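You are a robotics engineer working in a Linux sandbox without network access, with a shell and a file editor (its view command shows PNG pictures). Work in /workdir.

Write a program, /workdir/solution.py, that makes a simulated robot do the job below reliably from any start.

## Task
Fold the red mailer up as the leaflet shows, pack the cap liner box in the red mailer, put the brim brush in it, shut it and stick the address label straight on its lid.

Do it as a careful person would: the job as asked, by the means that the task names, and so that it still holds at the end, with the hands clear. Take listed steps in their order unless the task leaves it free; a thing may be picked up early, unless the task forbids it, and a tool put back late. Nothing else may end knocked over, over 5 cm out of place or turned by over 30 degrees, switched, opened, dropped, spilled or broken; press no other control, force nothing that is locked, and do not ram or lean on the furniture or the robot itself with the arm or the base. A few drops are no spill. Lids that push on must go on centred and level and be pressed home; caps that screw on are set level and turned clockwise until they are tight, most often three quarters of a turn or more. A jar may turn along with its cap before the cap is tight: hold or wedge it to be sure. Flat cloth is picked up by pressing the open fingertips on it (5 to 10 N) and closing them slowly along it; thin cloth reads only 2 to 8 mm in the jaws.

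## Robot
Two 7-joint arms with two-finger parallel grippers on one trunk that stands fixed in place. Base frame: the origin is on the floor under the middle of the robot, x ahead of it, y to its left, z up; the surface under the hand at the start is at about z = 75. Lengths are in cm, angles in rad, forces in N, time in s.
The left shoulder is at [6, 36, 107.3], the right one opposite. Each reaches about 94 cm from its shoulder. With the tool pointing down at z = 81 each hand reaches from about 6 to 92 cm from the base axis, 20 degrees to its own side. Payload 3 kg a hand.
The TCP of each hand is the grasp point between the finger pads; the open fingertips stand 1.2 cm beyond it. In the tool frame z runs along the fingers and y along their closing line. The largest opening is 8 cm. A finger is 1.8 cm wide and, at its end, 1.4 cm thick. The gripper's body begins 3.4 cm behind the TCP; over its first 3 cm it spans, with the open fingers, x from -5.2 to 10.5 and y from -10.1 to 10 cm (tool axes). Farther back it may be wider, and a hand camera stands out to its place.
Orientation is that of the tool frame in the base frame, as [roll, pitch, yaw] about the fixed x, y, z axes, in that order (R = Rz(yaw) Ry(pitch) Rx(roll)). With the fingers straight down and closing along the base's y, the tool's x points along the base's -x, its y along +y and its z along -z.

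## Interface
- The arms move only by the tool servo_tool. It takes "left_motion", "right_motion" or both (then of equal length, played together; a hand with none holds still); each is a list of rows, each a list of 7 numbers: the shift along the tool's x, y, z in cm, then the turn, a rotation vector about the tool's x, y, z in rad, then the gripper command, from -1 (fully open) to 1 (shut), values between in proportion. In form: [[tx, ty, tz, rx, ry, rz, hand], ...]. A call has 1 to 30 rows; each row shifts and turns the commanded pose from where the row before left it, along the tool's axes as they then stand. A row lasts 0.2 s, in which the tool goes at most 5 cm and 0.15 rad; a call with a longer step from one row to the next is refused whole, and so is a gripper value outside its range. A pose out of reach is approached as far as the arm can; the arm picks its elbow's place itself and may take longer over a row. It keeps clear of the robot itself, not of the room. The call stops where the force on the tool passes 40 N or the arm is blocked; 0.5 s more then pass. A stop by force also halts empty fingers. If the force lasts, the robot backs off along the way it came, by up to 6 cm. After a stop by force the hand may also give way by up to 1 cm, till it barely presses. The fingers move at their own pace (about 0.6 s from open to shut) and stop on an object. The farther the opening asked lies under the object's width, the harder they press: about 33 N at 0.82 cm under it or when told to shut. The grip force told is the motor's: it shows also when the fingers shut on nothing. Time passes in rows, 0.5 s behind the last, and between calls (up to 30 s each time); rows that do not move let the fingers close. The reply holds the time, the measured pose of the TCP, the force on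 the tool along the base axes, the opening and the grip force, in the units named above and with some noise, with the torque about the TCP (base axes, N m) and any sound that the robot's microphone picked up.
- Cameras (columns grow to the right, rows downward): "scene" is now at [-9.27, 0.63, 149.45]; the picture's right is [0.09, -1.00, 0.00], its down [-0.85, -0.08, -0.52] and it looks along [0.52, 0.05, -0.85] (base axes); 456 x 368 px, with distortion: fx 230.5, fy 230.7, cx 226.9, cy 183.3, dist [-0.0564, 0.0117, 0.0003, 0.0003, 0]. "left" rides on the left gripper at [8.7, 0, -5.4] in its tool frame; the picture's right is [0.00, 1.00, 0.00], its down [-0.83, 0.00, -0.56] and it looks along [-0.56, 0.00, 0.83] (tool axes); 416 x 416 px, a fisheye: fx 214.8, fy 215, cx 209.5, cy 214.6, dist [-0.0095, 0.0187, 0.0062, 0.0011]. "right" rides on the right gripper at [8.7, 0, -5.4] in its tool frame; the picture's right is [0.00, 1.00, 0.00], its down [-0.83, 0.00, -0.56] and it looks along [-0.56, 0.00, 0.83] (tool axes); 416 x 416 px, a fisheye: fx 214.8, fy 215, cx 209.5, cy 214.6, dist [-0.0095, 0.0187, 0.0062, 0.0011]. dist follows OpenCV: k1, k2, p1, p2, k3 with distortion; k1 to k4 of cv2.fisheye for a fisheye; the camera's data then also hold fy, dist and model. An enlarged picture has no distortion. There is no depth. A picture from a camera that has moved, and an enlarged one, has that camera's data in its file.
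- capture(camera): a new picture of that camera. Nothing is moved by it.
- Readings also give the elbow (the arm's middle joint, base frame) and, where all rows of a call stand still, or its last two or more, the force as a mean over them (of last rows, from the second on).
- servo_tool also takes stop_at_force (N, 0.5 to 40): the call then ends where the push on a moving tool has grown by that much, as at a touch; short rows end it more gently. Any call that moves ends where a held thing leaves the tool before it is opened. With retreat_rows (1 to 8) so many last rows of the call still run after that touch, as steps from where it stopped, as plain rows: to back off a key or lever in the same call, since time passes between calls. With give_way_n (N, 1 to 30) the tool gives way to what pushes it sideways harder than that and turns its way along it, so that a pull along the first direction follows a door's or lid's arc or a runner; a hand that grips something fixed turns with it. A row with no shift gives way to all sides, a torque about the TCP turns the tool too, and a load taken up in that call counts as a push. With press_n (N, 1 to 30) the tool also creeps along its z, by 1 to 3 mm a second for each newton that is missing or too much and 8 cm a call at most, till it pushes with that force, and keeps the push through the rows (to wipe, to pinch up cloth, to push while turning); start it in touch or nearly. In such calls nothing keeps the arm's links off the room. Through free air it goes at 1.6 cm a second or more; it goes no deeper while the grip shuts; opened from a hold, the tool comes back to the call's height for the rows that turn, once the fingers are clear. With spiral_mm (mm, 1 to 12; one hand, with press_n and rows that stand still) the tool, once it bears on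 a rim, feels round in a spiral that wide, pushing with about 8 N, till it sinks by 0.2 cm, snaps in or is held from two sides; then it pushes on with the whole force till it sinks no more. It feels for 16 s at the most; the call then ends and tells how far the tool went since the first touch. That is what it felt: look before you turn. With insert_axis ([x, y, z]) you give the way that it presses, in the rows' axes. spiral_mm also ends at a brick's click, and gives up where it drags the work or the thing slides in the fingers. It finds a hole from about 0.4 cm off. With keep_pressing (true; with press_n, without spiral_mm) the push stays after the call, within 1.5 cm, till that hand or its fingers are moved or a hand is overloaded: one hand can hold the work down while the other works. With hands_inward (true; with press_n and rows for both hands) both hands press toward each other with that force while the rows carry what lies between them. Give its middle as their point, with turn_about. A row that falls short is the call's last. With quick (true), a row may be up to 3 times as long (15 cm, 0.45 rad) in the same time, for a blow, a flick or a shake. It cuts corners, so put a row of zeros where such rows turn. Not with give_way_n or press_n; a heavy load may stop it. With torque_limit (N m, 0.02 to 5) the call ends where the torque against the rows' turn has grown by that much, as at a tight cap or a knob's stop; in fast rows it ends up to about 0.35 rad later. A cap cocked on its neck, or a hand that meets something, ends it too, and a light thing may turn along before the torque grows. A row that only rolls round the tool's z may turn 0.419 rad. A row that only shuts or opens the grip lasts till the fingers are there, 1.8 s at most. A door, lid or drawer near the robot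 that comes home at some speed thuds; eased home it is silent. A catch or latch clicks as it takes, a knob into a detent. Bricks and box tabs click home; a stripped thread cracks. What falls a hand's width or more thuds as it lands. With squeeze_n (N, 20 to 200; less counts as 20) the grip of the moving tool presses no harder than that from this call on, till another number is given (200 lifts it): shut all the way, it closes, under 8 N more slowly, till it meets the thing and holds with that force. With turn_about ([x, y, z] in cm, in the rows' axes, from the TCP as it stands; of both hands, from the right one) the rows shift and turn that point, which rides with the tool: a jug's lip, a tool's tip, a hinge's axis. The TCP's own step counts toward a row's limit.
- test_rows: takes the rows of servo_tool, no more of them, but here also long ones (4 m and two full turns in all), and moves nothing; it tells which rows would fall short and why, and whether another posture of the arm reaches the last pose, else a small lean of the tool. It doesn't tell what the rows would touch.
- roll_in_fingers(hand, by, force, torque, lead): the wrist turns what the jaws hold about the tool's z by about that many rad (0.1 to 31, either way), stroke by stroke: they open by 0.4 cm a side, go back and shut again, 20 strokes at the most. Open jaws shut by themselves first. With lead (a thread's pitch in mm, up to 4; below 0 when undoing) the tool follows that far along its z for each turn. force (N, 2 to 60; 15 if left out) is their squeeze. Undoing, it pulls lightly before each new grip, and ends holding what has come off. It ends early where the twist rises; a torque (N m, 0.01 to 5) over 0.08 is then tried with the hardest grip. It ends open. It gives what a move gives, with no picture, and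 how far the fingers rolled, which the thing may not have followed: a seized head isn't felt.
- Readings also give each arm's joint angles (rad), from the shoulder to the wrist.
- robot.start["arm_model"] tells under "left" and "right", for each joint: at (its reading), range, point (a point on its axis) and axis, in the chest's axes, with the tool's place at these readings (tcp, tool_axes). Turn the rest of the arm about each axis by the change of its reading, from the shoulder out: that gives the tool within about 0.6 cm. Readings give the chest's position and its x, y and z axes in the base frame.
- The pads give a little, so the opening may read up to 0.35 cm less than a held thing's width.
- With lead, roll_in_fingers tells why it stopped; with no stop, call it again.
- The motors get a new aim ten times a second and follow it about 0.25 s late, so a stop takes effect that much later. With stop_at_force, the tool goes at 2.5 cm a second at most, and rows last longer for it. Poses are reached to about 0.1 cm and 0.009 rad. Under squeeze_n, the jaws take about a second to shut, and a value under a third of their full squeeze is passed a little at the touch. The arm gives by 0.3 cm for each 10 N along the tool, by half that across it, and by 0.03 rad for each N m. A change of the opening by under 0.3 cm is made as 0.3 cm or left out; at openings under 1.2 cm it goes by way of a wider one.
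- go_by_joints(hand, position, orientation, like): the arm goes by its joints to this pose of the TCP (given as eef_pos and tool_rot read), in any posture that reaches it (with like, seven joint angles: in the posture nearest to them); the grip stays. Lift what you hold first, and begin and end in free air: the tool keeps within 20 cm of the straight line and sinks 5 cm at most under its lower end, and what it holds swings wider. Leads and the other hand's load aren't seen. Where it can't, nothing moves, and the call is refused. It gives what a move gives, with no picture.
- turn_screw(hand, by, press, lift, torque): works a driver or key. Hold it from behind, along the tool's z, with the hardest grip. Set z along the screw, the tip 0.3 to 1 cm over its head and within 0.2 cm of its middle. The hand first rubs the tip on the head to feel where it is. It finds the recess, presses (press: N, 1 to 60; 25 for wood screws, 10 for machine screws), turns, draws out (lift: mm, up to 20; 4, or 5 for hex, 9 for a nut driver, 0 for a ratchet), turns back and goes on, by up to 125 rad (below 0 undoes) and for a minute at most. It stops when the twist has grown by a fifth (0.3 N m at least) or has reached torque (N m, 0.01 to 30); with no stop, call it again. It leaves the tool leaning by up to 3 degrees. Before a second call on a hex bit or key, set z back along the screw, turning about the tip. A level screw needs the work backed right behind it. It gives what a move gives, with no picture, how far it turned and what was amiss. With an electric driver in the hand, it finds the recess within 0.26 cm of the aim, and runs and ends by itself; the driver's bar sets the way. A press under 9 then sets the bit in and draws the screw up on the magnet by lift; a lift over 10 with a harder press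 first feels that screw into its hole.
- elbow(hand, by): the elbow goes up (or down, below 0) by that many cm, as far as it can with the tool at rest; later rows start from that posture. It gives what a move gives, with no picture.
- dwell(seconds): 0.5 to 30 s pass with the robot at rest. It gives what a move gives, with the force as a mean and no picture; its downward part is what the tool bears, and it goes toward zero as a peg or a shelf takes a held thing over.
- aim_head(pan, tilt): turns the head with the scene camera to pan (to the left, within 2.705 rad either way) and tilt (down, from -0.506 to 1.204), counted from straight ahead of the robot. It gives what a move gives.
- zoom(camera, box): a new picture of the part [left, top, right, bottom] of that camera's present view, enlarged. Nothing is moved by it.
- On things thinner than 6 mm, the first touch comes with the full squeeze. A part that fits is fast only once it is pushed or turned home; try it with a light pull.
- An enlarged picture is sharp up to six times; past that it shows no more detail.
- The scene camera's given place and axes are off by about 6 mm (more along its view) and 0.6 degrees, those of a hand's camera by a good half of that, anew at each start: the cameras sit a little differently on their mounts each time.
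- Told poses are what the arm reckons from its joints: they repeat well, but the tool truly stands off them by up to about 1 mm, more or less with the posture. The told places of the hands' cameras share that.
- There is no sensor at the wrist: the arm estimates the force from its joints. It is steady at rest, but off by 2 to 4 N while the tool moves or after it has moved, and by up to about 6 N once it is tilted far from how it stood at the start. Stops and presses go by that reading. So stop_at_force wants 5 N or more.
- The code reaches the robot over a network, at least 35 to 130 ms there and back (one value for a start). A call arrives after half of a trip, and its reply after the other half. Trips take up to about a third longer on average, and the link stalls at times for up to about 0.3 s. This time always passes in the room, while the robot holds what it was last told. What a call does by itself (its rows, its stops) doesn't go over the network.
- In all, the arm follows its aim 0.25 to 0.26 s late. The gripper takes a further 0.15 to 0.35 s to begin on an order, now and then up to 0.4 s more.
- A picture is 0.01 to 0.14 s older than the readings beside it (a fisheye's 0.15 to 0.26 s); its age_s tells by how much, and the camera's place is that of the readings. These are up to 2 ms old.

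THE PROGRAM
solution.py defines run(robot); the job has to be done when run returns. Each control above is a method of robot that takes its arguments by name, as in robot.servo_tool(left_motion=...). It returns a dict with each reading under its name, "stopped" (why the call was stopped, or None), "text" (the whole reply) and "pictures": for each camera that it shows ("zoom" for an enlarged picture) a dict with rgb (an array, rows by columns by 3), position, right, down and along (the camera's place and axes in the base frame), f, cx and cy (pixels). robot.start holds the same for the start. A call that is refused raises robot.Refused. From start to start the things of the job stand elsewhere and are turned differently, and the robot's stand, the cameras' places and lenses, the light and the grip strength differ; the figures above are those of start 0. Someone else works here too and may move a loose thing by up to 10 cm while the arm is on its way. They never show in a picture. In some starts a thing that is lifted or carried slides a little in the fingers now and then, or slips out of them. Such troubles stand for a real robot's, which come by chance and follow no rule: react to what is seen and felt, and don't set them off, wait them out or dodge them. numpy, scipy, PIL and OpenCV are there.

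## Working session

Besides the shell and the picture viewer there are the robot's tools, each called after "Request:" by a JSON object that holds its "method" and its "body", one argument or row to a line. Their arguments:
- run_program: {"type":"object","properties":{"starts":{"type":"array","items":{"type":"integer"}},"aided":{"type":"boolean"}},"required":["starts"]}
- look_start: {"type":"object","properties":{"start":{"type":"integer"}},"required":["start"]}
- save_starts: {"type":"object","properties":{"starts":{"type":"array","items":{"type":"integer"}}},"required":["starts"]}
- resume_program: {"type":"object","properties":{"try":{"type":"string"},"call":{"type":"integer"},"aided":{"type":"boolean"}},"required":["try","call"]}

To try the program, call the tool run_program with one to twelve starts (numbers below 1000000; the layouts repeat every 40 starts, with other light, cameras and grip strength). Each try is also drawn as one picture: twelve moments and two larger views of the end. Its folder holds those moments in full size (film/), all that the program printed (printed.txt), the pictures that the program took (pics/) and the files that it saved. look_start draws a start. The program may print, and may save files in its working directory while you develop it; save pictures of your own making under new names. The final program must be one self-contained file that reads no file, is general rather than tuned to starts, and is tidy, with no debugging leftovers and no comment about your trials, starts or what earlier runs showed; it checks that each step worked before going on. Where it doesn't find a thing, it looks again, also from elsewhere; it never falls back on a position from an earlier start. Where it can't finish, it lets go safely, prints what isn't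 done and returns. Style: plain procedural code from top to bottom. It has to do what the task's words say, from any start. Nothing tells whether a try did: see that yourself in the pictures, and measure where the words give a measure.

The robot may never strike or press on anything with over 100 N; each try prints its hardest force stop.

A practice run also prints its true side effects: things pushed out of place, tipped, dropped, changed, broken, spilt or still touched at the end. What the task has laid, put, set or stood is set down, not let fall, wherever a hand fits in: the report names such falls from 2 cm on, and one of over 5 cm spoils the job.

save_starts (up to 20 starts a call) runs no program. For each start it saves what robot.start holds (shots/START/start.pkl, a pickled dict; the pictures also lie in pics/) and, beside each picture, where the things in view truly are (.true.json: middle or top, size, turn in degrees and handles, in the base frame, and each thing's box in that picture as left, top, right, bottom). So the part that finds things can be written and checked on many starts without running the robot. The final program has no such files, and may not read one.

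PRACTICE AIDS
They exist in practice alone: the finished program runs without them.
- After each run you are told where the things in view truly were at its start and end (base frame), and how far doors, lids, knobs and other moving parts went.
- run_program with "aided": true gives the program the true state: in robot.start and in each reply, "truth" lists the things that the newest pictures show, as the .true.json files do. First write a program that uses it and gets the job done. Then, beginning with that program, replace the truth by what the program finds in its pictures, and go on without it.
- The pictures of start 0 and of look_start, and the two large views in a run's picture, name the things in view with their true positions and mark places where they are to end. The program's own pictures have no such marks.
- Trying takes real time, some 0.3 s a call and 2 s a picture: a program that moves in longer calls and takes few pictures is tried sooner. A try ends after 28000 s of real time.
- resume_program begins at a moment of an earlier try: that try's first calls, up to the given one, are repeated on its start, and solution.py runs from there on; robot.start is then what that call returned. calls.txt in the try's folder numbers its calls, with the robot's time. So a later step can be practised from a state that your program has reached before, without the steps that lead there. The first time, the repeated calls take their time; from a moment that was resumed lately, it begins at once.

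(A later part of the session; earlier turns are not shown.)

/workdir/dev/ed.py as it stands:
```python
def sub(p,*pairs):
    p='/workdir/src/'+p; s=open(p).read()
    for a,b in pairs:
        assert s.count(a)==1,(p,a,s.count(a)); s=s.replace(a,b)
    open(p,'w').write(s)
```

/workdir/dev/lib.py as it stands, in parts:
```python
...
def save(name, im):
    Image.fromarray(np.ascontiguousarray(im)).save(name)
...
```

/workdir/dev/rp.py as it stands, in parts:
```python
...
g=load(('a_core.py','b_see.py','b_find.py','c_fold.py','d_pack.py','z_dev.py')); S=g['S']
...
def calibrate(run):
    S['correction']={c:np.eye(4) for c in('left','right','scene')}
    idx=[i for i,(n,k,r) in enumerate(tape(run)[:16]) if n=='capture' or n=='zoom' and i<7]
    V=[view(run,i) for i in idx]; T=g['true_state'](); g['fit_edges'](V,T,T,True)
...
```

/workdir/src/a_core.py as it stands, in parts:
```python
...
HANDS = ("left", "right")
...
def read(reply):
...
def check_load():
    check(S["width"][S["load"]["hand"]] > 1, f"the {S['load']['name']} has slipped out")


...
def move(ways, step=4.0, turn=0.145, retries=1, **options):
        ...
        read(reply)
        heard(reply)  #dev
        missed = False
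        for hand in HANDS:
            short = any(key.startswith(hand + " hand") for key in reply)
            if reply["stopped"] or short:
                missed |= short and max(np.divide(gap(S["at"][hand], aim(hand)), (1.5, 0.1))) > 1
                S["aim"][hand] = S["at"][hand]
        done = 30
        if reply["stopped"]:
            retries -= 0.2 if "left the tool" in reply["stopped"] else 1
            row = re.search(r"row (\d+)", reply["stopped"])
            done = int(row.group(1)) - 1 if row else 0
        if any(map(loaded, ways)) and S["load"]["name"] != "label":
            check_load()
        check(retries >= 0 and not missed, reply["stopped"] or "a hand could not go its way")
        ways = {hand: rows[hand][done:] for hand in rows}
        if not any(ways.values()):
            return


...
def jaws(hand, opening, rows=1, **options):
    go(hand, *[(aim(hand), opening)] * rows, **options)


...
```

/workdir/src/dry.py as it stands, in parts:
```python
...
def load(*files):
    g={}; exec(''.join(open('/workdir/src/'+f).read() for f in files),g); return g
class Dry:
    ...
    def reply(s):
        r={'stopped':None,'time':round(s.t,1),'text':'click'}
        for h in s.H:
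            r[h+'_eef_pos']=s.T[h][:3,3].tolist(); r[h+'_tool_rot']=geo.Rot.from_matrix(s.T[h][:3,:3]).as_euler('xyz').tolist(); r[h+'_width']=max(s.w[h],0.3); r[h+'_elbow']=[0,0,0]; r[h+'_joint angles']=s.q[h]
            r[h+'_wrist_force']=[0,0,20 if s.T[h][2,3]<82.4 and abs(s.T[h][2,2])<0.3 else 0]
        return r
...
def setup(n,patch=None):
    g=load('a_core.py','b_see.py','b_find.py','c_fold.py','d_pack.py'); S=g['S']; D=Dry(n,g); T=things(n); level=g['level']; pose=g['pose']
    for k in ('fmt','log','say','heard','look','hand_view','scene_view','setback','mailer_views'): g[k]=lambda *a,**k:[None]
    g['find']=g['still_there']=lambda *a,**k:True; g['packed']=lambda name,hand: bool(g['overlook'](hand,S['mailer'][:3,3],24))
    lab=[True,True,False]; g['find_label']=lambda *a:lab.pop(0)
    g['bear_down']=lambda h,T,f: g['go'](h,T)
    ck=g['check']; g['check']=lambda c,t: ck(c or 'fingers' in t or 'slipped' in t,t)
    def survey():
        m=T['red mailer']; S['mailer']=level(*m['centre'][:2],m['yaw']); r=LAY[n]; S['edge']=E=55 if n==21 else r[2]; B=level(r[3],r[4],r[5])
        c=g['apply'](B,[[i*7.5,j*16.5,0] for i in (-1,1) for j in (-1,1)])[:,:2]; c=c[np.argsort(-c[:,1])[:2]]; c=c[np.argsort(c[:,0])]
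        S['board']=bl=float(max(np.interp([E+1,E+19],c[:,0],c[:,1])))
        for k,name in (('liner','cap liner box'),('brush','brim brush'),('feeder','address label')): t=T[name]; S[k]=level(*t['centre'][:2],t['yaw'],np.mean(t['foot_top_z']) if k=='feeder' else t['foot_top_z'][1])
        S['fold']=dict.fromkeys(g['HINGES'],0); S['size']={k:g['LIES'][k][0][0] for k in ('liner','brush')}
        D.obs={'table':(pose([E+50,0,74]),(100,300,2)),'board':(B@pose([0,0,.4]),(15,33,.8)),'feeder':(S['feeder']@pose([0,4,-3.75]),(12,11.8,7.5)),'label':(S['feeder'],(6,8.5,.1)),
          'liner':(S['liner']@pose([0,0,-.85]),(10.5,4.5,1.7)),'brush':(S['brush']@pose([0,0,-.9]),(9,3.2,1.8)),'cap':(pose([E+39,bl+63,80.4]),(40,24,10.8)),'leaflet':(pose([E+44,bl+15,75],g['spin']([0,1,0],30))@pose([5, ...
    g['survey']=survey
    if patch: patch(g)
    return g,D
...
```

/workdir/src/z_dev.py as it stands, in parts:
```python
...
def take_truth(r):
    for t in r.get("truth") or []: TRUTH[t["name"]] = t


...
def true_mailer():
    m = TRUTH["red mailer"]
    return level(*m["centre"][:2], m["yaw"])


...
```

```bash
cd /workdir/dev; python - <<'E'
from ed import sub
sub('a_core.py',
('''        done = 30
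        if reply["stopped"]:
            retries -= 0.2 if "left the tool" in reply["stopped"] else 1
''','''        done, emptied = 30, "left the tool" in (reply["stopped"] or "")
        if reply["stopped"]:
            retries -= 0.2 if emptied else 1
'''),
('''!= "label":
            check_load()
''','''!= "label":
            if emptied:
                jaws(S["load"]["hand"], 0, 6)
            check_load()
'''))
E
cd ..; python - <<'E'
from PIL import Image
import numpy as np
fs=['280_right','299_right','316_right','335_right','393_right','457_right','281_zoom','300_zoom','317_zoom','336_zoom','394_zoom','458_zoom']
S=Image.new('RGB',(300*6,300*2))
for i,f in enumerate(fs):
    im=Image.open('runs/110_start240/pics/'+f+'.png').convert('RGB'); w,h=im.size
    im=im.crop((w*.2,h*.2,w*.8,h*.8)) if 'zoom' in f else im.crop((w*.2,h*.15,w*.8,h*.75))
    x=np.asarray(im.resize((300,300))).astype(float); x=(x/np.percentile(x,97)).clip(0,1)**.7*255
    S.paste(Image.fromarray(x.astype('uint8')),(i%6*300,i//6*300))
S.save('dev/v.png')
E
sed -n 225,300p runs/110_start240/calls.txt | awk '{printf "%s %s %s; ",$1,$2,substr($4,1,5)}'
```

```text
225 385.0 servo; 226 387.8 servo; 227 389.2 servo; 228 390.3 servo; 229 392.1 servo; 230 393.2 dwell; 231 393.4 captu; 232 393.5 captu; 233 393.6 zoom; 234 396.1 servo; 235 397.2 dwell; 236 397.3 captu; 237 397.4 captu; 238 397.6 zoom; 239 399.4 servo; 240 401.8 servo; 241 403.0 dwell; 242 403.1 captu; 243 403.2 captu; 244 403.4 zoom; 245 409.9 servo; 246 412.7 servo; 247 415.1 servo; 248 417.2 servo; 249 418.9 servo; 250 421.4 servo; 251 423.2 servo; 252 424.9 servo; 253 426.5 servo; 254 427.3 servo; 255 428.8 servo; 256 431.5 go_by; 257 434.1 go_by; 258 437.0 servo; 259 438.1 dwell; 260 438.2 captu; 261 438.4 captu; 262 438.5 zoom; 263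 447.9 servo; 264 449.0 dwell; 265 449.2 captu; 266 449.3 captu; 267 449.4 zoom; 268 451.8 servo; 269 452.9 dwell; 270 453.0 captu; 271 453.1 captu; 272 453.3 zoom; 273 455.2 servo; 274 457.3 servo; 275 458.4 dwell; 276 458.5 captu; 277 458.7 captu; 278 458.8 zoom; 279 465.1 servo; 280 467.5 servo; 281 470.8 servo; 282 472.2 servo; 283 473.8 servo; 284 475.9 servo; 285 477.5 servo; 286 479.1 servo; 287 480.7 servo; 288 481.6 servo; 289 483.0 servo; 290 485.8 go_by; 291 488.3 go_by; 292 491.1 servo; 293 492.2 dwell; 294 492.3 captu; 295 492.5 captu; 296 492.6 zoom; 297 501.5 servo; 298 502.6 dwell; 299 502.8 captu; 300 502.9 captu; 
```

View /workdir/dev/v.png

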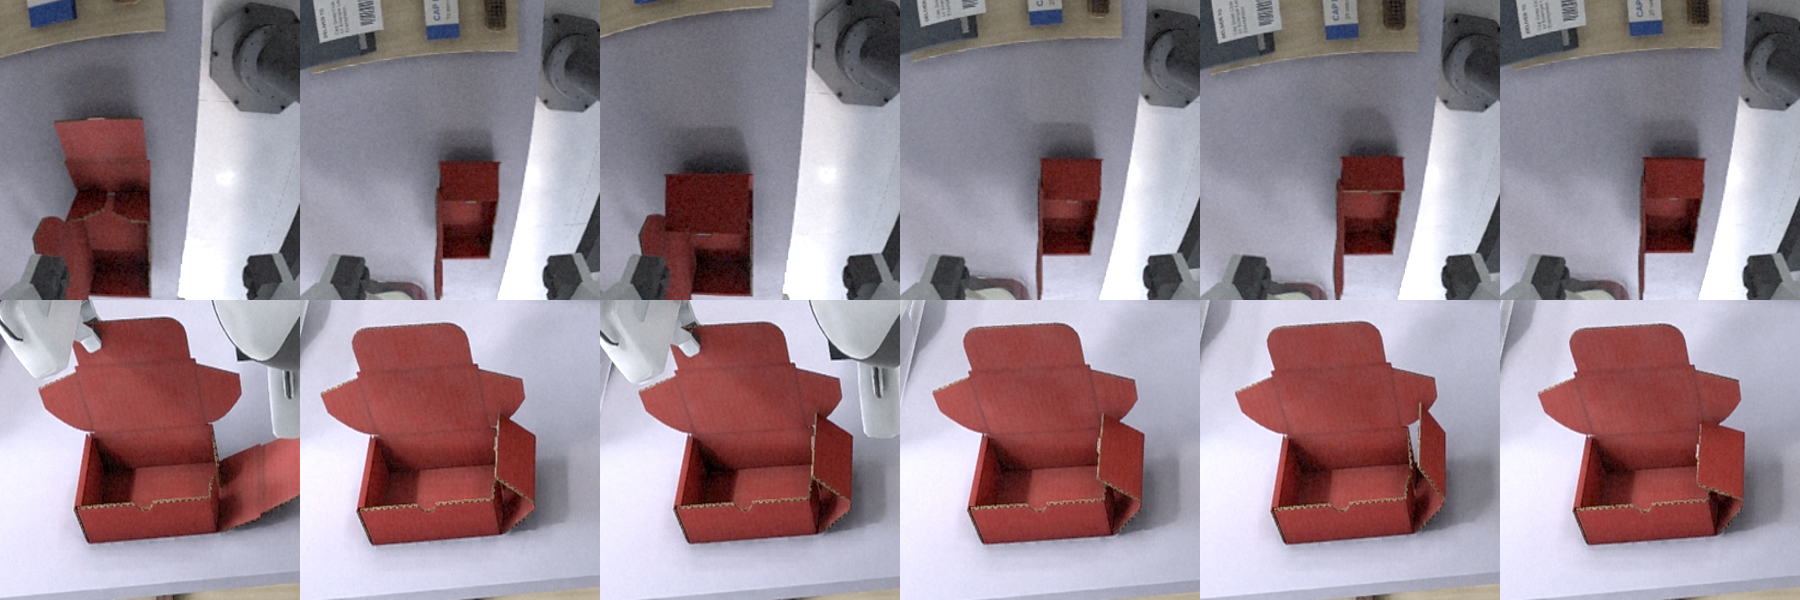

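```bash
cd /workdir/src; cat mk mkfinal; ./mk; cat ../sm
```

```text
#!/bin/bash
cd /workdir/src; cat a_core.py b_see.py b_find.py c_fold.py d_pack.py z_dev.py "$@" > ../solution.py; python -m py_compile ../solution.py
#!/bin/bash
cd /workdir/src; cat a_core.py b_see.py b_find.py c_fold.py d_pack.py | grep -v '#dev$' > ../solution.py; python -m py_compile ../solution.py; python ../dev/names.py ../solution.py; wc ../solution.py
#!/bin/bash
# sm RUN : short summary of a batch
for d in /workdir/runs/$1*; do echo "== $(basename $d) $(tail -1 $d/calls.txt | cut -c1-12) looks<.8: $(grep -oE 'look #[0-9]+ q0\.[0-7][0-9]' $d/log.txt | cut -c6- | head -6| tr '\n' ' ')"
grep -E "SETBACK|thud|crack|!!|STOP" $d/log.txt | grep -v "left the tool" | cut -c1-150 | head -${2:-6}
echo "  $(grep -E 'found|packed' $d/log.txt | sed -E 's/ *found #[0-9]+ (..)[a-z]* q0/\1/; s/ \[.*//; s/ *packed\? (..)[a-z]* /P\1/' | head -24| tr '\n' ' ') press:$(grep -c '^\[press' $d/log.txt)"; grep END $d/log.txt | cut -c5-46 | tr '\n' ' '; echo; done; date +%T
```

Request:
{"method": "run_program", "body": {
  "starts": [240,238],
  "aided": true
}}

```text
start 240: the program ran to its end; ended at 793 s after 474 calls; force stops 0; side effects: none; picture: runs/111_start240/film.png
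truly, at the start (base frame, cm): red mailer middle [61.0, 16.4, 75.1], turned -125.0 degrees; cap liner box middle [55.3, -15.3, 76.6], turned -86.0 degrees; red mailer inside top [61.4, 16.2, 75.3], turned -125.0 degrees; brim brush middle [47.8, -15.8, 76.7], turned -86.0 degrees; address label middle [66.3, -14.6, 83.3], turned -86.0 degrees; red mailer left outer wall middle [67.5, 25.8, 75.1], turned to -0.0 degrees (shut 90.0, open 0.0); red mailer left front ear middle [60.3, 29.2, 75.1], turned to -0.0 degrees (shut 90.0, open 0.0); red mailer left wall top middle [69.4, 28.6, 75.1], turned to -0.0 degrees (shut 90.0, open 0.0); red mailer front wall middle [54.5, 20.9, 75.1], turned to 0.0 degrees (shut 90.0, open 0.0); red mailer left inner wall middle [71.3, 31.3, 75.1], turned to -0.0 degrees (shut 90.0, open 0.0); red mailer left back ear middle [73.2, 20.3, 75.1], turned to 0.0 degrees (shut 90.0, open 0.0); red mailer back wall middle [67.6, 11.9, 75.1], turned to -0.0 degrees (shut 90.0, open 0.0); red mailer left lid wing middle [79.3, 15.2, 75.1], turned to 0.0 degrees (shut 90.0, open 0.0); red mailer right front ear middle [48.9, 12.5, 75.1], turned to -0.0 degrees (shut 90.0, open 0.0); red mailer right outer wall middle [54.6, 7.0, 75.1], turned to -0.0 degrees (shut 90.0, open 0.0); parcel board middle [60.8, -15.0, 75.4], turned -86.0 degrees
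truly, at the end (base frame, cm): address label middle [50.4, 16.5, 81.2], turned -89.0 degrees; red mailer left wall top middle [50.2, 27.3, 81.3], turned to 88.3 degrees (shut 90.0, open 0.0); red mailer right wall top middle [50.3, 11.2, 81.2], turned to 94.6 degrees (shut 90.0, open 0.0); red mailer left outer wall middle [50.1, 27.6, 78.2], turned to 89.5 degrees (shut 90.0, open 0.0); red mailer left lid wing middle [50.3, 26.4, 78.8], turned to 91.1 degrees (shut 90.0, open 0.0); red mailer right outer wall middle [50.3, 10.9, 78.2], turned to 89.6 degrees (shut 90.0, open 0.0); red mailer left inner wall middle [50.2, 26.9, 78.3], turned to 91.0 degrees (shut 90.0, open 0.0); red mailer right lid wing middle [50.5, 12.1, 78.8], turned to 91.2 degrees (shut 90.0, open 0.0); red mailer right inner wall middle [50.3, 11.6, 78.2], turned to 84.7 degrees (shut 90.0, open 0.0); red mailer lid middle [50.3, 19.2, 81.0], turned to 91.5 degrees (shut 90.0, open 0.0); red mailer front wall middle [45.3, 19.2, 78.2], turned to 89.4 degrees (shut 90.0, open 0.0); red mailer tuck flap middle [45.6, 19.2, 78.1], turned to 88.1 degrees (shut 90.0, open 0.0); red mailer back wall middle [55.1, 19.3, 78.2], turned to 91.0 degrees (shut 90.0, open 0.0); parcel board middle [60.7, -15.0, 75.4], turned -86.0 degrees; label feeder middle [70.3, -14.4, 79.5], turned -86.0 degrees; box lid middle [76.3, 55.8, 85.0], turned -88.0 degrees
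truly, parts that move: red mailer left outer wall turns from 90 (shut) to 0 (open) degrees: -0 at the start, -0 to 90.4 on the way, 89.5 at the end; red mailer left front ear turns from 90 (shut) to 0 (open) degrees: -0 at the start, -21.1 to 153.4 on the way, 89.4 at the end; red mailer left wall top turns from 90 (shut) to 0 (open) degrees: -0 at the start, -0 to 97 on the way, 88.3 at the end; red mailer front wall turns from 90 (shut) to 0 (open) degrees: 0 at the start, 0 to 145.9 on the way, 89.4 at the end; red mailer left inner wall turns from 90 (shut) to 0 (open) degrees: -0 at the start, -0 to 110.2 on the way, 91 at the end; red mailer left back ear turns from 90 (shut) to 0 (open) degrees: 0 at the start, -45.4 to 147.7 on the way, 89.4 at the end; red mailer back wall turns from 90 (shut) to 0 (open) degrees: -0 at the start, -0 to 153.6 on the way, 91 at the end; red mailer left lid wing turns from 90 (shut) to 0 (open) degrees: 0 at the start, -0.1 to 157.5 on the way, 91.1 at the end
The mailer is folded, packed, shut and labelled.

start 238: the program ran to its end; ended at 754 s after 474 calls; force stops 1, the hardest at 40 N; side effects: none; picture: runs/111_start238/film.png
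truly, at the start (base frame, cm): red mailer middle [59.4, 13.7, 75.1], turned -111.0 degrees; cap liner box middle [55.9, -19.1, 76.6], turned -92.0 degrees; red mailer inside top [59.8, 13.6, 75.3], turned -111.0 degrees; brim brush middle [48.4, -18.8, 76.7], turned -92.0 degrees; address label middle [66.9, -19.4, 83.3], turned -92.0 degrees; red mailer left outer wall middle [63.5, 24.3, 75.1], turned to -0.0 degrees (shut 90.0, open 0.0); red mailer left wall top middle [64.7, 27.5, 75.1], turned to -0.0 degrees (shut 90.0, open 0.0); red mailer left inner wall middle [65.9, 30.6, 75.1], turned to -0.0 degrees (shut 90.0, open 0.0); red mailer left back ear middle [70.3, 20.4, 75.1], turned to 0.0 degrees (shut 90.0, open 0.0); red mailer left front ear middle [55.7, 25.9, 75.1], turned to -0.0 degrees (shut 90.0, open 0.0); red mailer back wall middle [66.8, 10.8, 75.1], turned to -0.0 degrees (shut 90.0, open 0.0); red mailer left lid wing middle [77.4, 16.9, 75.1], turned to 0.0 degrees (shut 90.0, open 0.0); red mailer front wall middle [52.0, 16.5, 75.1], turned to 0.0 degrees (shut 90.0, open 0.0); red mailer lid middle [74.1, 8.1, 75.1], turned to -0.0 degrees (shut 90.0, open 0.0); parcel board middle [61.4, -19.2, 75.4], turned -92.0 degrees; label feeder middle [71.0, -19.5, 79.5], turned -92.0 degrees
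truly, at the end (base frame, cm): red mailer middle [50.8, 15.9, 75.1], turned -90.0 degrees; address label middle [51.1, 13.3, 81.2], turned -90.0 degrees; red mailer left wall top middle [50.8, 23.9, 81.3], turned to 89.6 degrees (shut 90.0, open 0.0); red mailer right wall top middle [50.8, 7.8, 81.2], turned to 94.8 degrees (shut 90.0, open 0.0); red mailer right front ear middle [48.0, 7.9, 78.1], turned to 89.4 degrees (shut 90.0, open 0.0); red mailer left outer wall middle [50.8, 24.2, 78.2], turned to 89.5 degrees (shut 90.0, open 0.0); red mailer right outer wall middle [50.8, 7.5, 78.2], turned to 89.6 degrees (shut 90.0, open 0.0); red mailer left lid wing middle [51.0, 23.1, 78.8], turned to 90.2 degrees (shut 90.0, open 0.0); red mailer right lid wing middle [50.9, 8.7, 78.8], turned to 90.3 degrees (shut 90.0, open 0.0); red mailer left inner wall middle [50.8, 23.5, 78.3], turned to 89.7 degrees (shut 90.0, open 0.0); red mailer right inner wall middle [50.8, 8.2, 78.2], turned to 84.5 degrees (shut 90.0, open 0.0); red mailer lid middle [50.8, 15.9, 81.0], turned to 91.5 degrees (shut 90.0, open 0.0); red mailer front wall middle [45.9, 15.9, 78.2], turned to 89.2 degrees (shut 90.0, open 0.0); red mailer tuck flap middle [46.2, 15.9, 78.1], turned to 88.1 degrees (shut 90.0, open 0.0); red mailer back wall middle [55.6, 15.9, 78.2], turned to 91.3 degrees (shut 90.0, open 0.0); parcel board middle [61.2, -19.2, 75.4], turned -92.0 degrees
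truly, parts that move: red mailer left outer wall turns from 90 (shut) to 0 (open) degrees: -0 at the start, -0 to 90.4 on the way, 89.5 at the end; red mailer left wall top turns from 90 (shut) to 0 (open) degrees: -0 at the start, -0 to 97 on the way, 89.6 at the end; red mailer left inner wall turns from 90 (shut) to 0 (open) degrees: -0 at the start, -0 to 110.2 on the way, 89.7 at the end; red mailer left back ear turns from 90 (shut) to 0 (open) degrees: 0 at the start, -46.7 to 148.5 on the way, 89.4 at the end; red mailer left front ear turns from 90 (shut) to 0 (open) degrees: -0 at the start, -22 to 150.9 on the way, 89.4 at the end; red mailer back wall turns from 90 (shut) to 0 (open) degrees: -0 at the start, -0 to 154 on the way, 91.3 at the end; red mailer left lid wing turns from 90 (shut) to 0 (open) degrees: 0 at the start, -0.1 to 155.5 on the way, 90.2 at the end; red mailer front wall turns from 90 (shut) to 0 (open) degrees: 0 at the start, 0 to 146.2 on the way, 89.2 at the end
The mailer is folded, packed, shut and labelled.
```

```bash
cd /workdir; ./sm 111; grep -n -A14 "== roll the right" runs/111_start240/log.txt | cut -c1-220; grep -B4 -A3 "STOP.*force" runs/111_start238/log.txt | cut -c1-220; for f in runs/09*/log.txt runs/10*/log.txt; do grep -A4 "== roll the right" $f | grep -E "^\[tuck" | head -1| sed "s|^|$(echo $f | cut -c6-18) |"; done | cut -c1-150 | tail -30
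```

```text
== 111_start238 474 753.8 s  looks<.8: 
  STOP 219 stopped in row 9 (right hand): the force on the tool passed its limit at 40 N (the readings are from after the
  la.83 li.87 br.84 li.83 li.87 Pli0.87 0.15 0.81 br.87 br.85 br.79 Pbr0.72 0.56 0.45 la.02 la.86 la.79 la.21 la.53  press:3
liner [-0.40,0.60,2.00] 0.0 brush [-0.10,0.20,3.80] -1.0 label [2.60,0.30,6.20] 0.0 F=89 B=91 lid=92 tuck=88 Lw=90 Lf=89 Lb=89 
== 111_start240 474 793.4 s  looks<.8: #273 q0.79 
  la.84 li.87 br.85 li.83 li.85 Pli0.87 0.16 0.85 br.88 br.87 br.85 Pbr0.75 0.72 0.6   found #428 label q-0.01 la.86 la.80 la.21 la.50  press:3
liner [-0.69,0.61,2.00] -0.0 brush [-0.39,0.31,3.80] -2.0 label [2.70,0.15,6.20] -0.0 F=89 B=91 lid=92 tuck=88 Lw=91 Lf=89 Lb=89 
02:52:12
58:== roll the right wall over its ears 0 412.5
59-  look #251 q0.89 e[-0.2,0.1]0 Lf=89(-10) Rf=89(-17) 
60-[tuck] #253 L[-3.7,5.7,19.0] f[-2,1,1] w0.28 d[0.09,0.08]-0.2 B=88 tuck=-1 
61-  look #257 q0.86 e[-0.0,0.2]-1 Rf=89(-14) 
62-[cage] #261 R[7.3,-1.3,3.4] f[3,-2,4] w2.73 d[0.06,0.12]-0.0 Rb=90 Ro=90 Rt=99 Ri=48 
63-  STOP 263 stopped in row 7 (right hand): the held thing left the tool; the commanded pose is now the measured one
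64-  >> 264 heard: click
65-[press] #267 R[7.8,-1.3,1.8] f[2,-5,8] w1.23 d[-0.14,0.22]-0.0 Rt=84 Ri=95 
66-  look #273 q0.79 e[0.1,0.2]-1 lid=-1(-5) 
67-[wing] #275 L[-3.7,5.5,19.1] f[-3,1,-0] w0.28 R[3.8,2.9,12.0] f[2,-5,0] w0.0 d[0.08,0.19]1.7 Rw=157 
68-  look #285 q0.93 e[-0.1,0.1]-0 Lf=89(-9) Rw=91 
69-== fold the lid's wings in 0 483.9
70-  look #290 q0.93 e[-0.1,0.0]-0 Lf=89(-10) 
71-[tuck] #292 R[3.6,5.4,19.0] f[-2,-2,0] w0.28 d[0.01,0.24]0.0 
72-  look #296 q0.97 e[-0.1,0.0]-0 Lf=89(-10) 
  look #200 q0.97 e[-0.0,-0.0]-0 Rb=82(-8) 
[raised] #205 L[-9.3,-1.2,11.0] f[-1,-1,-2] w5.71 d[-0.05,0.02]0.2 B=74 Lo=66 Lt=6 Li=6 
  look #213 q0.95 e[-0.0,-0.0]-0 B=87 tuck=10 Lo=31 Lt=1 Li=1 Rf=88(-10) Rb=82(-9) 
[cage] #217 L[-7.2,-1.1,3.3] f[0,0,1] w2.73 d[-0.02,0.02]0.3 Lf=90 Lb=92 Lo=90 Lt=97 Li=53 
  STOP 219 stopped in row 9 (right hand): the force on the tool passed its limit at 40 N (the readings are from after the
  >> 223 heard: click
[press] #223 L[-7.9,-1.2,1.8] f[1,-1,10] w1.24 d[0.08,0.03]0.3 Lb=89 Lt=90 Li=90 
[carried] #226 R[5.6,-4.8,4.3] f[-0,1,-3] w0.29 d[-0.07,0.00]1.0 
091_start57/l [tuck] #225 L[-3.6,5.2,19.1] f[0,-2,3] w0.27 d[-0.14,-0.09]0.3 tuck=-0 
092_start57/l [tuck] #225 L[-3.6,5.2,19.1] f[0,-2,3] w0.27 d[-0.14,-0.09]0.3 tuck=-0 
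093_start57/l [tuck] #225 L[-3.6,5.2,19.1] f[0,-2,3] w0.27 d[-0.14,-0.09]0.3 tuck=-0 
094_start43/l [tuck] #240 L[-3.6,5.8,19.0] f[0,1,0] w0.27 d[0.08,0.05]0.5 
094_start48/l [tuck] #220 L[-3.5,5.6,19.0] f[1,-2,0] w0.29 d[-0.08,-0.07]-0.2 
094_start52/l [tuck] #238 L[-3.6,5.8,19.0] f[1,-3,2] w0.28 d[0.10,0.25]-0.3 
094_start61/l [tuck] #209 L[-3.6,5.7,19.1] f[1,1,-1] w0.28 d[0.01,0.28]0.4 
094_start63/l [tuck] #237 L[-3.6,5.7,19.0] f[-0,-3,2] w0.29 d[-0.02,0.05]0.5 
094_start64/l [tuck] #252 L[-3.5,5.8,19.0] f[-1,-1,-1] w0.29 d[0.05,0.15]-0.0 B=88 lid=-1 
094_start65/l [tuck] #237 L[-3.6,5.8,19.0] f[-2,-1,-0] w0.29 d[0.13,0.28]-0.3 
094_start66/l [tuck] #208 L[-3.6,5.6,19.0] f[1,1,-2] w0.29 d[0.06,-0.02]-0.3 
094_start71/l [tuck] #225 L[-3.6,5.7,19.0] f[1,-0,1] w0.3 d[0.02,0.17]-0.2 B=88 
094_start74/l [tuck] #208 L[-3.6,5.7,19.0] f[1,1,2] w0.3 d[0.10,0.23]-0.4 
094_start77/l [tuck] #251 L[-3.6,5.8,19.0] f[-3,-2,1] w0.29 d[0.06,0.26]-0.0 
094_start78/l [tuck] #262 L[-3.6,5.8,19.0] f[3,1,2] w0.28 d[0.02,0.20]0.3 
095_start63/l [tuck] #237 L[-3.6,5.7,19.0] f[-0,-3,2] w0.29 d[-0.02,0.05]0.5 
096_start63/l [tuck] #237 L[-3.6,5.7,19.0] f[-0,-3,2] w0.29 d[-0.02,0.05]0.5 
097_start63/l [tuck] #237 L[-3.6,5.7,19.0] f[-0,-3,2] w0.29 d[-0.02,0.05]0.5 
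098_start48/l [tuck] #220 L[-3.5,5.6,19.0] f[1,-2,0] w0.29 d[-0.08,-0.07]-0.2 
100_start204/ [tuck] #227 L[-3.7,5.9,19.0] f[0,-1,2] w0.29 d[0.02,0.30]0.5 
100_start206/ [tuck] #238 L[-3.5,5.8,19.0] f[1,0,0] w0.29 d[0.16,0.02]0.3 tuck=-0 
100_start211/ [tuck] #208 L[-3.5,5.4,19.0] f[-0,0,0] w0.3 d[0.15,0.08]-0.3 
101_start211/ [tuck] #208 L[-3.5,5.4,19.0] f[-0,0,0] w0.3 d[0.15,0.08]-0.3 
102_start211/ [tuck] #208 L[-3.5,5.4,19.0] f[-0,0,0] w0.3 d[0.15,0.08]-0.3 
103_start204/ [tuck] #208 L[-3.5,5.4,19.0] f[-0,0,0] w0.3 d[0.15,0.08]-0.3 
104_start204/ [tuck] #227 L[-3.7,5.9,19.0] f[0,-1,2] w0.29 d[0.02,0.30]0.5 
105_start206/ [tuck] #238 L[-3.5,5.8,19.0] f[1,0,0] w0.29 d[0.16,0.02]0.3 tuck=-0 
108_start212/ [tuck] #237 L[-3.5,5.8,19.0] f[-0,1,2] w0.28 d[-0.06,0.08]-0.0 
108_start224/ [tuck] #253 L[-3.6,5.9,19.0] f[-3,0,1] w0.28 d[0.11,0.16]-0.2 
108_start226/ [tuck] #226 L[-3.6,5.6,19.0] f[2,2,1] w0.27 d[-0.02,0.08]-0.2 B=88 
```

```bash
cd /workdir/src; cat > /tmp/peek.py <<'E'

def run(robot):
    S.update(robot=robot, at={}, force={}, width={}, elbow={}, wound={}, clicks=0, call=0)
    print(robot.start["text"][:400])
    read(robot.start)
    for c in ("left", "right"): take_truth(robot.capture(camera=c))
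    take_truth(robot.zoom(camera="scene", box=[90, 70, 250, 230]))
    S["mailer"] = true_mailer(); log("peek")
    for h in HANDS: say(h, fmt(S["mailer"][:3, :3].T @ S["at"][h][:3, :3], 3))
    print(open("log.txt").read())
E
./mk /tmp/peek.py
```

```text
(no output)
```

Request:
{"method": "resume_program", "body": {
  "try": "110_start240",
  "call": 247,
  "aided": true
}}

```text
start 240: the program ran to its end; ended at 416 s after 3 calls; force stops 0; side effects: parcel flap is still touched; parcel right inner is still touched; picture: runs/112_start240/film.png
truly, at the start (base frame, cm): red mailer middle [61.0, 16.4, 75.1], turned -125.0 degrees; cap liner box middle [55.3, -15.3, 76.6], turned -86.0 degrees; red mailer inside top [61.4, 16.2, 75.3], turned -125.0 degrees; brim brush middle [47.8, -15.8, 76.7], turned -86.0 degrees; address label middle [66.3, -14.6, 83.3], turned -86.0 degrees; red mailer left outer wall middle [67.5, 25.8, 75.1], turned to -0.0 degrees (shut 90.0, open 0.0); red mailer left front ear middle [60.3, 29.2, 75.1], turned to -0.0 degrees (shut 90.0, open 0.0); red mailer left wall top middle [69.4, 28.6, 75.1], turned to -0.0 degrees (shut 90.0, open 0.0); red mailer front wall middle [54.5, 20.9, 75.1], turned to 0.0 degrees (shut 90.0, open 0.0); red mailer left inner wall middle [71.3, 31.3, 75.1], turned to -0.0 degrees (shut 90.0, open 0.0); red mailer left back ear middle [73.2, 20.3, 75.1], turned to 0.0 degrees (shut 90.0, open 0.0); red mailer back wall middle [67.6, 11.9, 75.1], turned to -0.0 degrees (shut 90.0, open 0.0); red mailer left lid wing middle [79.3, 15.2, 75.1], turned to 0.0 degrees (shut 90.0, open 0.0); red mailer right front ear middle [48.9, 12.5, 75.1], turned to -0.0 degrees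 (shut 90.0, open 0.0); red mailer right outer wall middle [54.6, 7.0, 75.1], turned to -0.0 degrees (shut 90.0, open 0.0); parcel board middle [60.8, -15.0, 75.4], turned -86.0 degrees
truly, at the end (base frame, cm): red mailer middle [50.9, 22.1, 75.2], turned -90.0 degrees; cap liner box middle [55.3, -15.3, 76.6], turned -86.0 degrees; red mailer inside top [51.3, 22.1, 75.4], turned -90.0 degrees; brim brush middle [47.8, -15.8, 76.7], turned -86.0 degrees; address label middle [66.3, -14.6, 83.3], turned -86.0 degrees; red mailer tuck flap middle [56.0, 21.9, 93.5], turned to -1.0 degrees (shut 90.0, open 0.0); red mailer right wall top middle [50.8, 12.1, 81.0], turned to 91.5 degrees (shut 90.0, open 0.0); red mailer right inner wall middle [50.9, 15.4, 81.4], turned to 12.7 degrees (shut 90.0, open 0.0); red mailer right outer wall middle [50.8, 12.8, 78.1], turned to 72.0 degrees (shut 90.0, open 0.0); red mailer right front ear middle [48.1, 14.0, 78.0], turned to 88.0 degrees (shut 90.0, open 0.0); red mailer right back ear middle [53.6, 13.9, 78.1], turned to 87.8 degrees (shut 90.0, open 0.0); red mailer right lid wing middle [55.8, 12.5, 86.0], turned to 0.2 degrees (shut 90.0, open 0.0); red mailer lid middle [55.9, 21.9, 86.1], turned to 0.2 degrees (shut 90.0, open 0.0); red mailer left lid wing middle [55.9, 31.4, 86.1], turned to 0.4 degrees (shut 90.0, open 0.0); red mailer front wall middle [46.0, 22.1, 78.2], turned to 90.1 degrees (shut 90.0, open 0.0); red mailer back wall middle [55.8, 22.0, 78.3], turned to 89.5 degrees (shut 90.0, open 0.0)
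truly, parts that move: red mailer left outer wall turns from 90 (shut) to 0 (open) degrees: -0 at the start, -0 to 90.4 on the way, 89.5 at the end; red mailer left front ear turns from 90 (shut) to 0 (open) degrees: -0 at the start, -11.7 to 152.1 on the way, 89.4 at the end; red mailer left wall top turns from 90 (shut) to 0 (open) degrees: -0 at the start, -0 to 98.2 on the way, 92.8 at the end; red mailer front wall turns from 90 (shut) to 0 (open) degrees: 0 at the start, 0 to 142.1 on the way, 90.1 at the end; red mailer left inner wall turns from 90 (shut) to 0 (open) degrees: -0 at the start, -0 to 99.7 on the way, 86.5 at the end; red mailer left back ear turns from 90 (shut) to 0 (open) degrees: 0 at the start, -46.9 to 146.1 on the way, 89.4 at the end; red mailer back wall turns from 90 (shut) to 0 (open) degrees: -0 at the start, -0 to 154 on the way, 89.5 at the end; red mailer left lid wing turns from 90 (shut) to 0 (open) degrees: 0 at the start, 0 to 1.4 on the way, 0.4 at the end
time: 415.1
left_eef_pos: [56.02, 23.68, 95.09]
left_tool_rot: [-3.115, 0.415, 1.574]
left_wrist_force: [-1.3, 2.0, 0.6]
left_ft_torque: [0.03, -0.23, -0.14]
left_width: 0.28
left_gripper_force: 40.0
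left_joint angles: [0.503, 0.084, -0.36, 2.325, 0.635, 0.808, -1.888]
left_elbow: [16.39, 33.61, 138.09]
right_eef_pos: [49.26, 10.86, 82.74]
right_tool_rot: [3.14, 0.0, 3.129]
right_wrist_force: [-2.
[peek] #0 L[-1.1,5.1,19.0] f[-2,-1,1] w0.28 R[11.2,-1.6,6.5] f[0,-3,1] w7.98 d[0.00,0.00]0.0 F=90 B=90 Rf=88 Rb=88 Ro=72 Rt=91 Ri=13 
left [-0.915,0.008,0.403,-0.003,1.000,-0.025,-0.403,-0.024,-0.915]
right [-0.013,-1.000,-0.002,-1.000,0.013,0.000,-0.000,0.002,-1.000]
```

```bash
cd /workdir/dev; cat > un.py <<'E'
"""views of an unaided run, from its saved pictures"""
from rp import *
import json
CAM=g['pose']([8.7,0,-5.4],np.array([[0,1,0],[-.828,0,-.561],[-.561,0,.828]]).T)
def pic(f):
    p=json.load(open(f+'.json')); p['rgb']=cv2.imread(f+'.png')[...,::-1].copy(); return p
def fr(p): return g['pose'](p['position'],np.column_stack([p[k] for k in('right','down','along')]))
def triples(run):
    fs=sorted(f[:-5] for f in glob.glob(f'/workdir/runs/{run}/pics/*.json'))
    return [fs[i:i+3] for i in range(3,len(fs)-2) if fs[i].endswith('left') and fs[i+1].endswith('right') and fs[i+2].endswith('zoom')]
def tri(t,width=(8,8)):
    P=[pic(f) for f in t]; at={h:fr(p)@np.linalg.inv(CAM) for h,p in zip(('left','right'),P)}
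    S.update(at=at,width=dict(zip(at,width)),elbow={h:np.array([12,33*(1 if h=='left' else -1),139.]) for h in at})
    return [g['prepare'](c,p) for c,p in zip(('left','right','scene'),P)]
def draw(V,state,size=400):
    out=[]
    for v in V:
        im=((v['rgb']/np.percentile(v['rgb'],97)).clip(0,1)**.7*255).astype(np.uint8); im[v['blind']>0]//=2
        k=2; im=cv2.resize(im,None,fx=k,fy=k)
        for _,pts,_ in g['faces'](v,g['panel_frames'](*g['unpack'](state))):
            cv2.polylines(im,[np.int32(k*g['project'](v,pts).clip(-999,999))],True,(0,255,0),1)
        out.append(cv2.resize(im,(size,size),interpolation=cv2.INTER_AREA))
    return np.hstack(out)
E
cat > t240e.py <<'E'
from un import *
S['tipped']=False; calibrate('111_start240')
T=triples('110_start240')
for t in T[16:32]:
    P=[pic(f) for f in t]; print(t[0][-8:],[(fr(p)@np.linalg.inv(CAM))[:3,3].round(1).tolist() for p in P[:2]])
E
python t240e.py; grep -B12 "== roll the right" ../runs/111_start240/log.txt | cut -c1-200;  sed -n 195,226p ../runs/110_start240/calls.txt | awk '{printf "%s %s %s; ",$1,$2,substr($4,1,5)}'
```

```text
182_left [[45.4, 30.6, 80.3], [45.1, 5.5, 97.2]]
198_left [[45.6, 43.5, 97.0], [45.1, 5.6, 97.2]]
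203_left [[45.6, 43.5, 97.0], [44.1, 18.6, 84.2]]
211_left [[45.6, 43.5, 97.0], [45.2, 18.6, 80.3]]
217_left [[47.0, 30.5, 97.1], [47.1, 5.6, 80.3]]
232_left [[47.1, 30.6, 97.1], [47.1, 5.5, 80.3]]
246_left [[47.0, 30.6, 97.1], [47.1, 5.6, 80.3]]
267_left [[45.0, 38.5, 97.2], [44.9, 0.4, 97.2]]
273_left [[56.2, 25.9, 100.5], [45.0, 0.4, 97.2]]
279_left [[56.1, 23.7, 95.1], [45.0, 0.4, 97.2]]
298_left [[53.6, 41.6, 109.2], [53.5, -2.3, 109.2]]
304_left [[46.1, 40.8, 97.1], [45.7, 2.8, 97.2]]
309_left [[56.2, 28.1, 100.5], [45.7, 2.8, 97.2]]
315_left [[56.3, 25.8, 95.1], [45.7, 2.8, 97.2]]
334_left [[54.2, 43.8, 109.2], [54.0, -0.2, 109.2]]
340_left [[46.8, 41.6, 97.2], [45.8, 3.6, 97.1]]
  look #187 q0.95 e[-0.0,-0.1]0 Rf=89(-13) 
[ears] #195 L[-18.5,1.8,5.3] f[-1,-2,-1] w7.98 d[-0.06,0.05]-0.1 Lf=87 Lb=83 
  look #200 q0.97 e[-0.1,-0.0]0 Rf=89(-16) 
[raised] #205 L[-9.3,-1.3,11.2] f[-2,-0,0] w5.71 d[-0.04,0.09]-0.0 B=75 Lo=66 Lt=7 Li=6 
  look #213 q0.97 e[-0.0,-0.1]-0 B=87 tuck=11(-8) Lo=30 Lt=1 Li=1 Rf=89(-17) 
[cage] #217 L[-7.2,-1.2,3.3] f[-4,-1,4] w2.76 d[-0.06,0.04]0.1 lid=1 Lf=90 Lb=92 Lo=90 Lt=97 Li=52 
  STOP 218 stopped in row 4 (left hand): the held thing left the tool; the commanded pose is now the measured one
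  >> 221 heard: click
[press] #223 L[-8.0,-1.1,1.8] f[-3,0,9] w1.19 d[-0.06,0.04]0.1 Lb=90 Lt=88 Li=91 
[carried] #226 R[5.4,-4.8,4.2] f[-2,-1,0] w0.28 d[-0.12,0.10]0.0 lid=-1 
  look #233 q0.94 e[-0.1,0.0]0 tuck=1 Rf=89(-19) 
  look #246 q0.95 e[-0.1,0.0]0 Rf=89(-19) 
== roll the right wall over its ears 0 412.5
195 319.8 dwell; 196 322.0 servo; 197 325.4 servo; 198 326.5 dwell; 199 326.7 captu; 200 326.8 captu; 201 327.0 zoom; 202 331.5 servo; 203 333.1 servo; 204 334.4 servo; 205 336.8 servo; 206 339.2 servo; 207 341.3 servo; 208 345.7 servo; 209 347.7 servo; 210 350.6 servo; 211 351.7 dwell; 212 351.8 captu; 213 352.0 captu; 214 352.1 zoom; 215 357.1 servo; 216 359.7 servo; 217 362.6 servo; 218 366.1 servo; 219 368.2 servo; 220 371.8 servo; 221 374.9 servo; 222 377.1 servo; 223 379.5 servo; 224 381.5 servo; 225 385.0 servo; 226 387.8 servo; 
```

```bash
cd /workdir/dev; cat > t240e.py <<'E'
from un import *
S['tipped']=False; calibrate('111_start240')
T={int(t[0][-8:-5]):t for t in triples('110_start240')}
H=g['HINGES']
fold=dict.fromkeys(H,0.); fold.update({'front':90,'back':89,'left front ear':89,'left back ear':89,'left outer':90,'left top':90,'left inner':90,'right front ear':80,'right back ear':82,'right outer':26})
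exp=np.r_[50.6,19.45,-90,[fold[h] for h in H]]
def show(n,st,sh,V,e): print(n,st[:3].round(2),round(sh,2),'misfit',round(g['misfit'](V,st,e),1),{g['ABB'][h]:round(a) for h,a,b in zip(H,st[3:],e[3:]) if abs(a-b)>4})
ims=[]
for n,w in((267,8),(273,6),(279,.28)):
    V=tri(T[n],(w,8)); g['weigh_pixels'](V,exp); print('--',n)
    st,sh=g['fit_edges'](V,exp,exp); show('direct',st,sh,V,exp)
    d=g['descend'](V,exp,exp); show('desc0',d,0,V,exp); st2,sh2=g['fit_edges'](V,d,exp); show('desc',st2,sh2,V,exp)
    if n==279:
        b,sb=g['best_fit'](V,[exp,d],exp)
        f=g['search_folds'](V,b,exp); st3,sh3=g['fit_edges'](V,f,exp); show('folds',st3,sh3,V,exp)
        p=g['search_pose'](V,exp,13.5,32); show('pose0',p,0,V,exp); p=g['descend'](V,p,exp); st4,sh4=g['fit_edges'](V,p,exp); show('pose',st4,sh4,V,exp)
        ims=[draw(V,st3,560),draw(V,st4,560)]
    else: exp=st
cv2.imwrite('v.png',np.vstack(ims)[...,::-1])
E
python t240e.py
```

```text
-- 267
direct [ 50.09  19.48 -90.06] 0.92 misfit 26.4 {'Ro': 22}
desc0 [ 50.3   19.45 -90.  ] 0 misfit 25.5 {'tuck': 8, 'Ri': -8}
desc [ 50.09  19.48 -90.05] 0.92 misfit 26.4 {'Ro': 22}
-- 273
direct [ 50.11  19.63 -90.26] 0.85 misfit 31.9 {}
desc0 [ 50.09  19.48 -90.06] 0 misfit 30.2 {}
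desc [ 50.04  19.59 -90.06] 0.83 misfit 32.1 {}
-- 279
direct [ 50.54  19.65 -90.7 ] 0.86 misfit 27.0 {}
desc0 [ 50.41  19.63 -90.26] 0 misfit 26.4 {}
desc [ 50.54  19.65 -90.69] 0.85 misfit 27.0 {}
folds [ 50.53  19.65 -90.71] 0.84 misfit 26.9 {}
pose0 [ 50.11  19.63 -90.26] 0 misfit 31.4 {}
pose [ 50.54  19.65 -90.69] 0.85 misfit 27.0 {}
```

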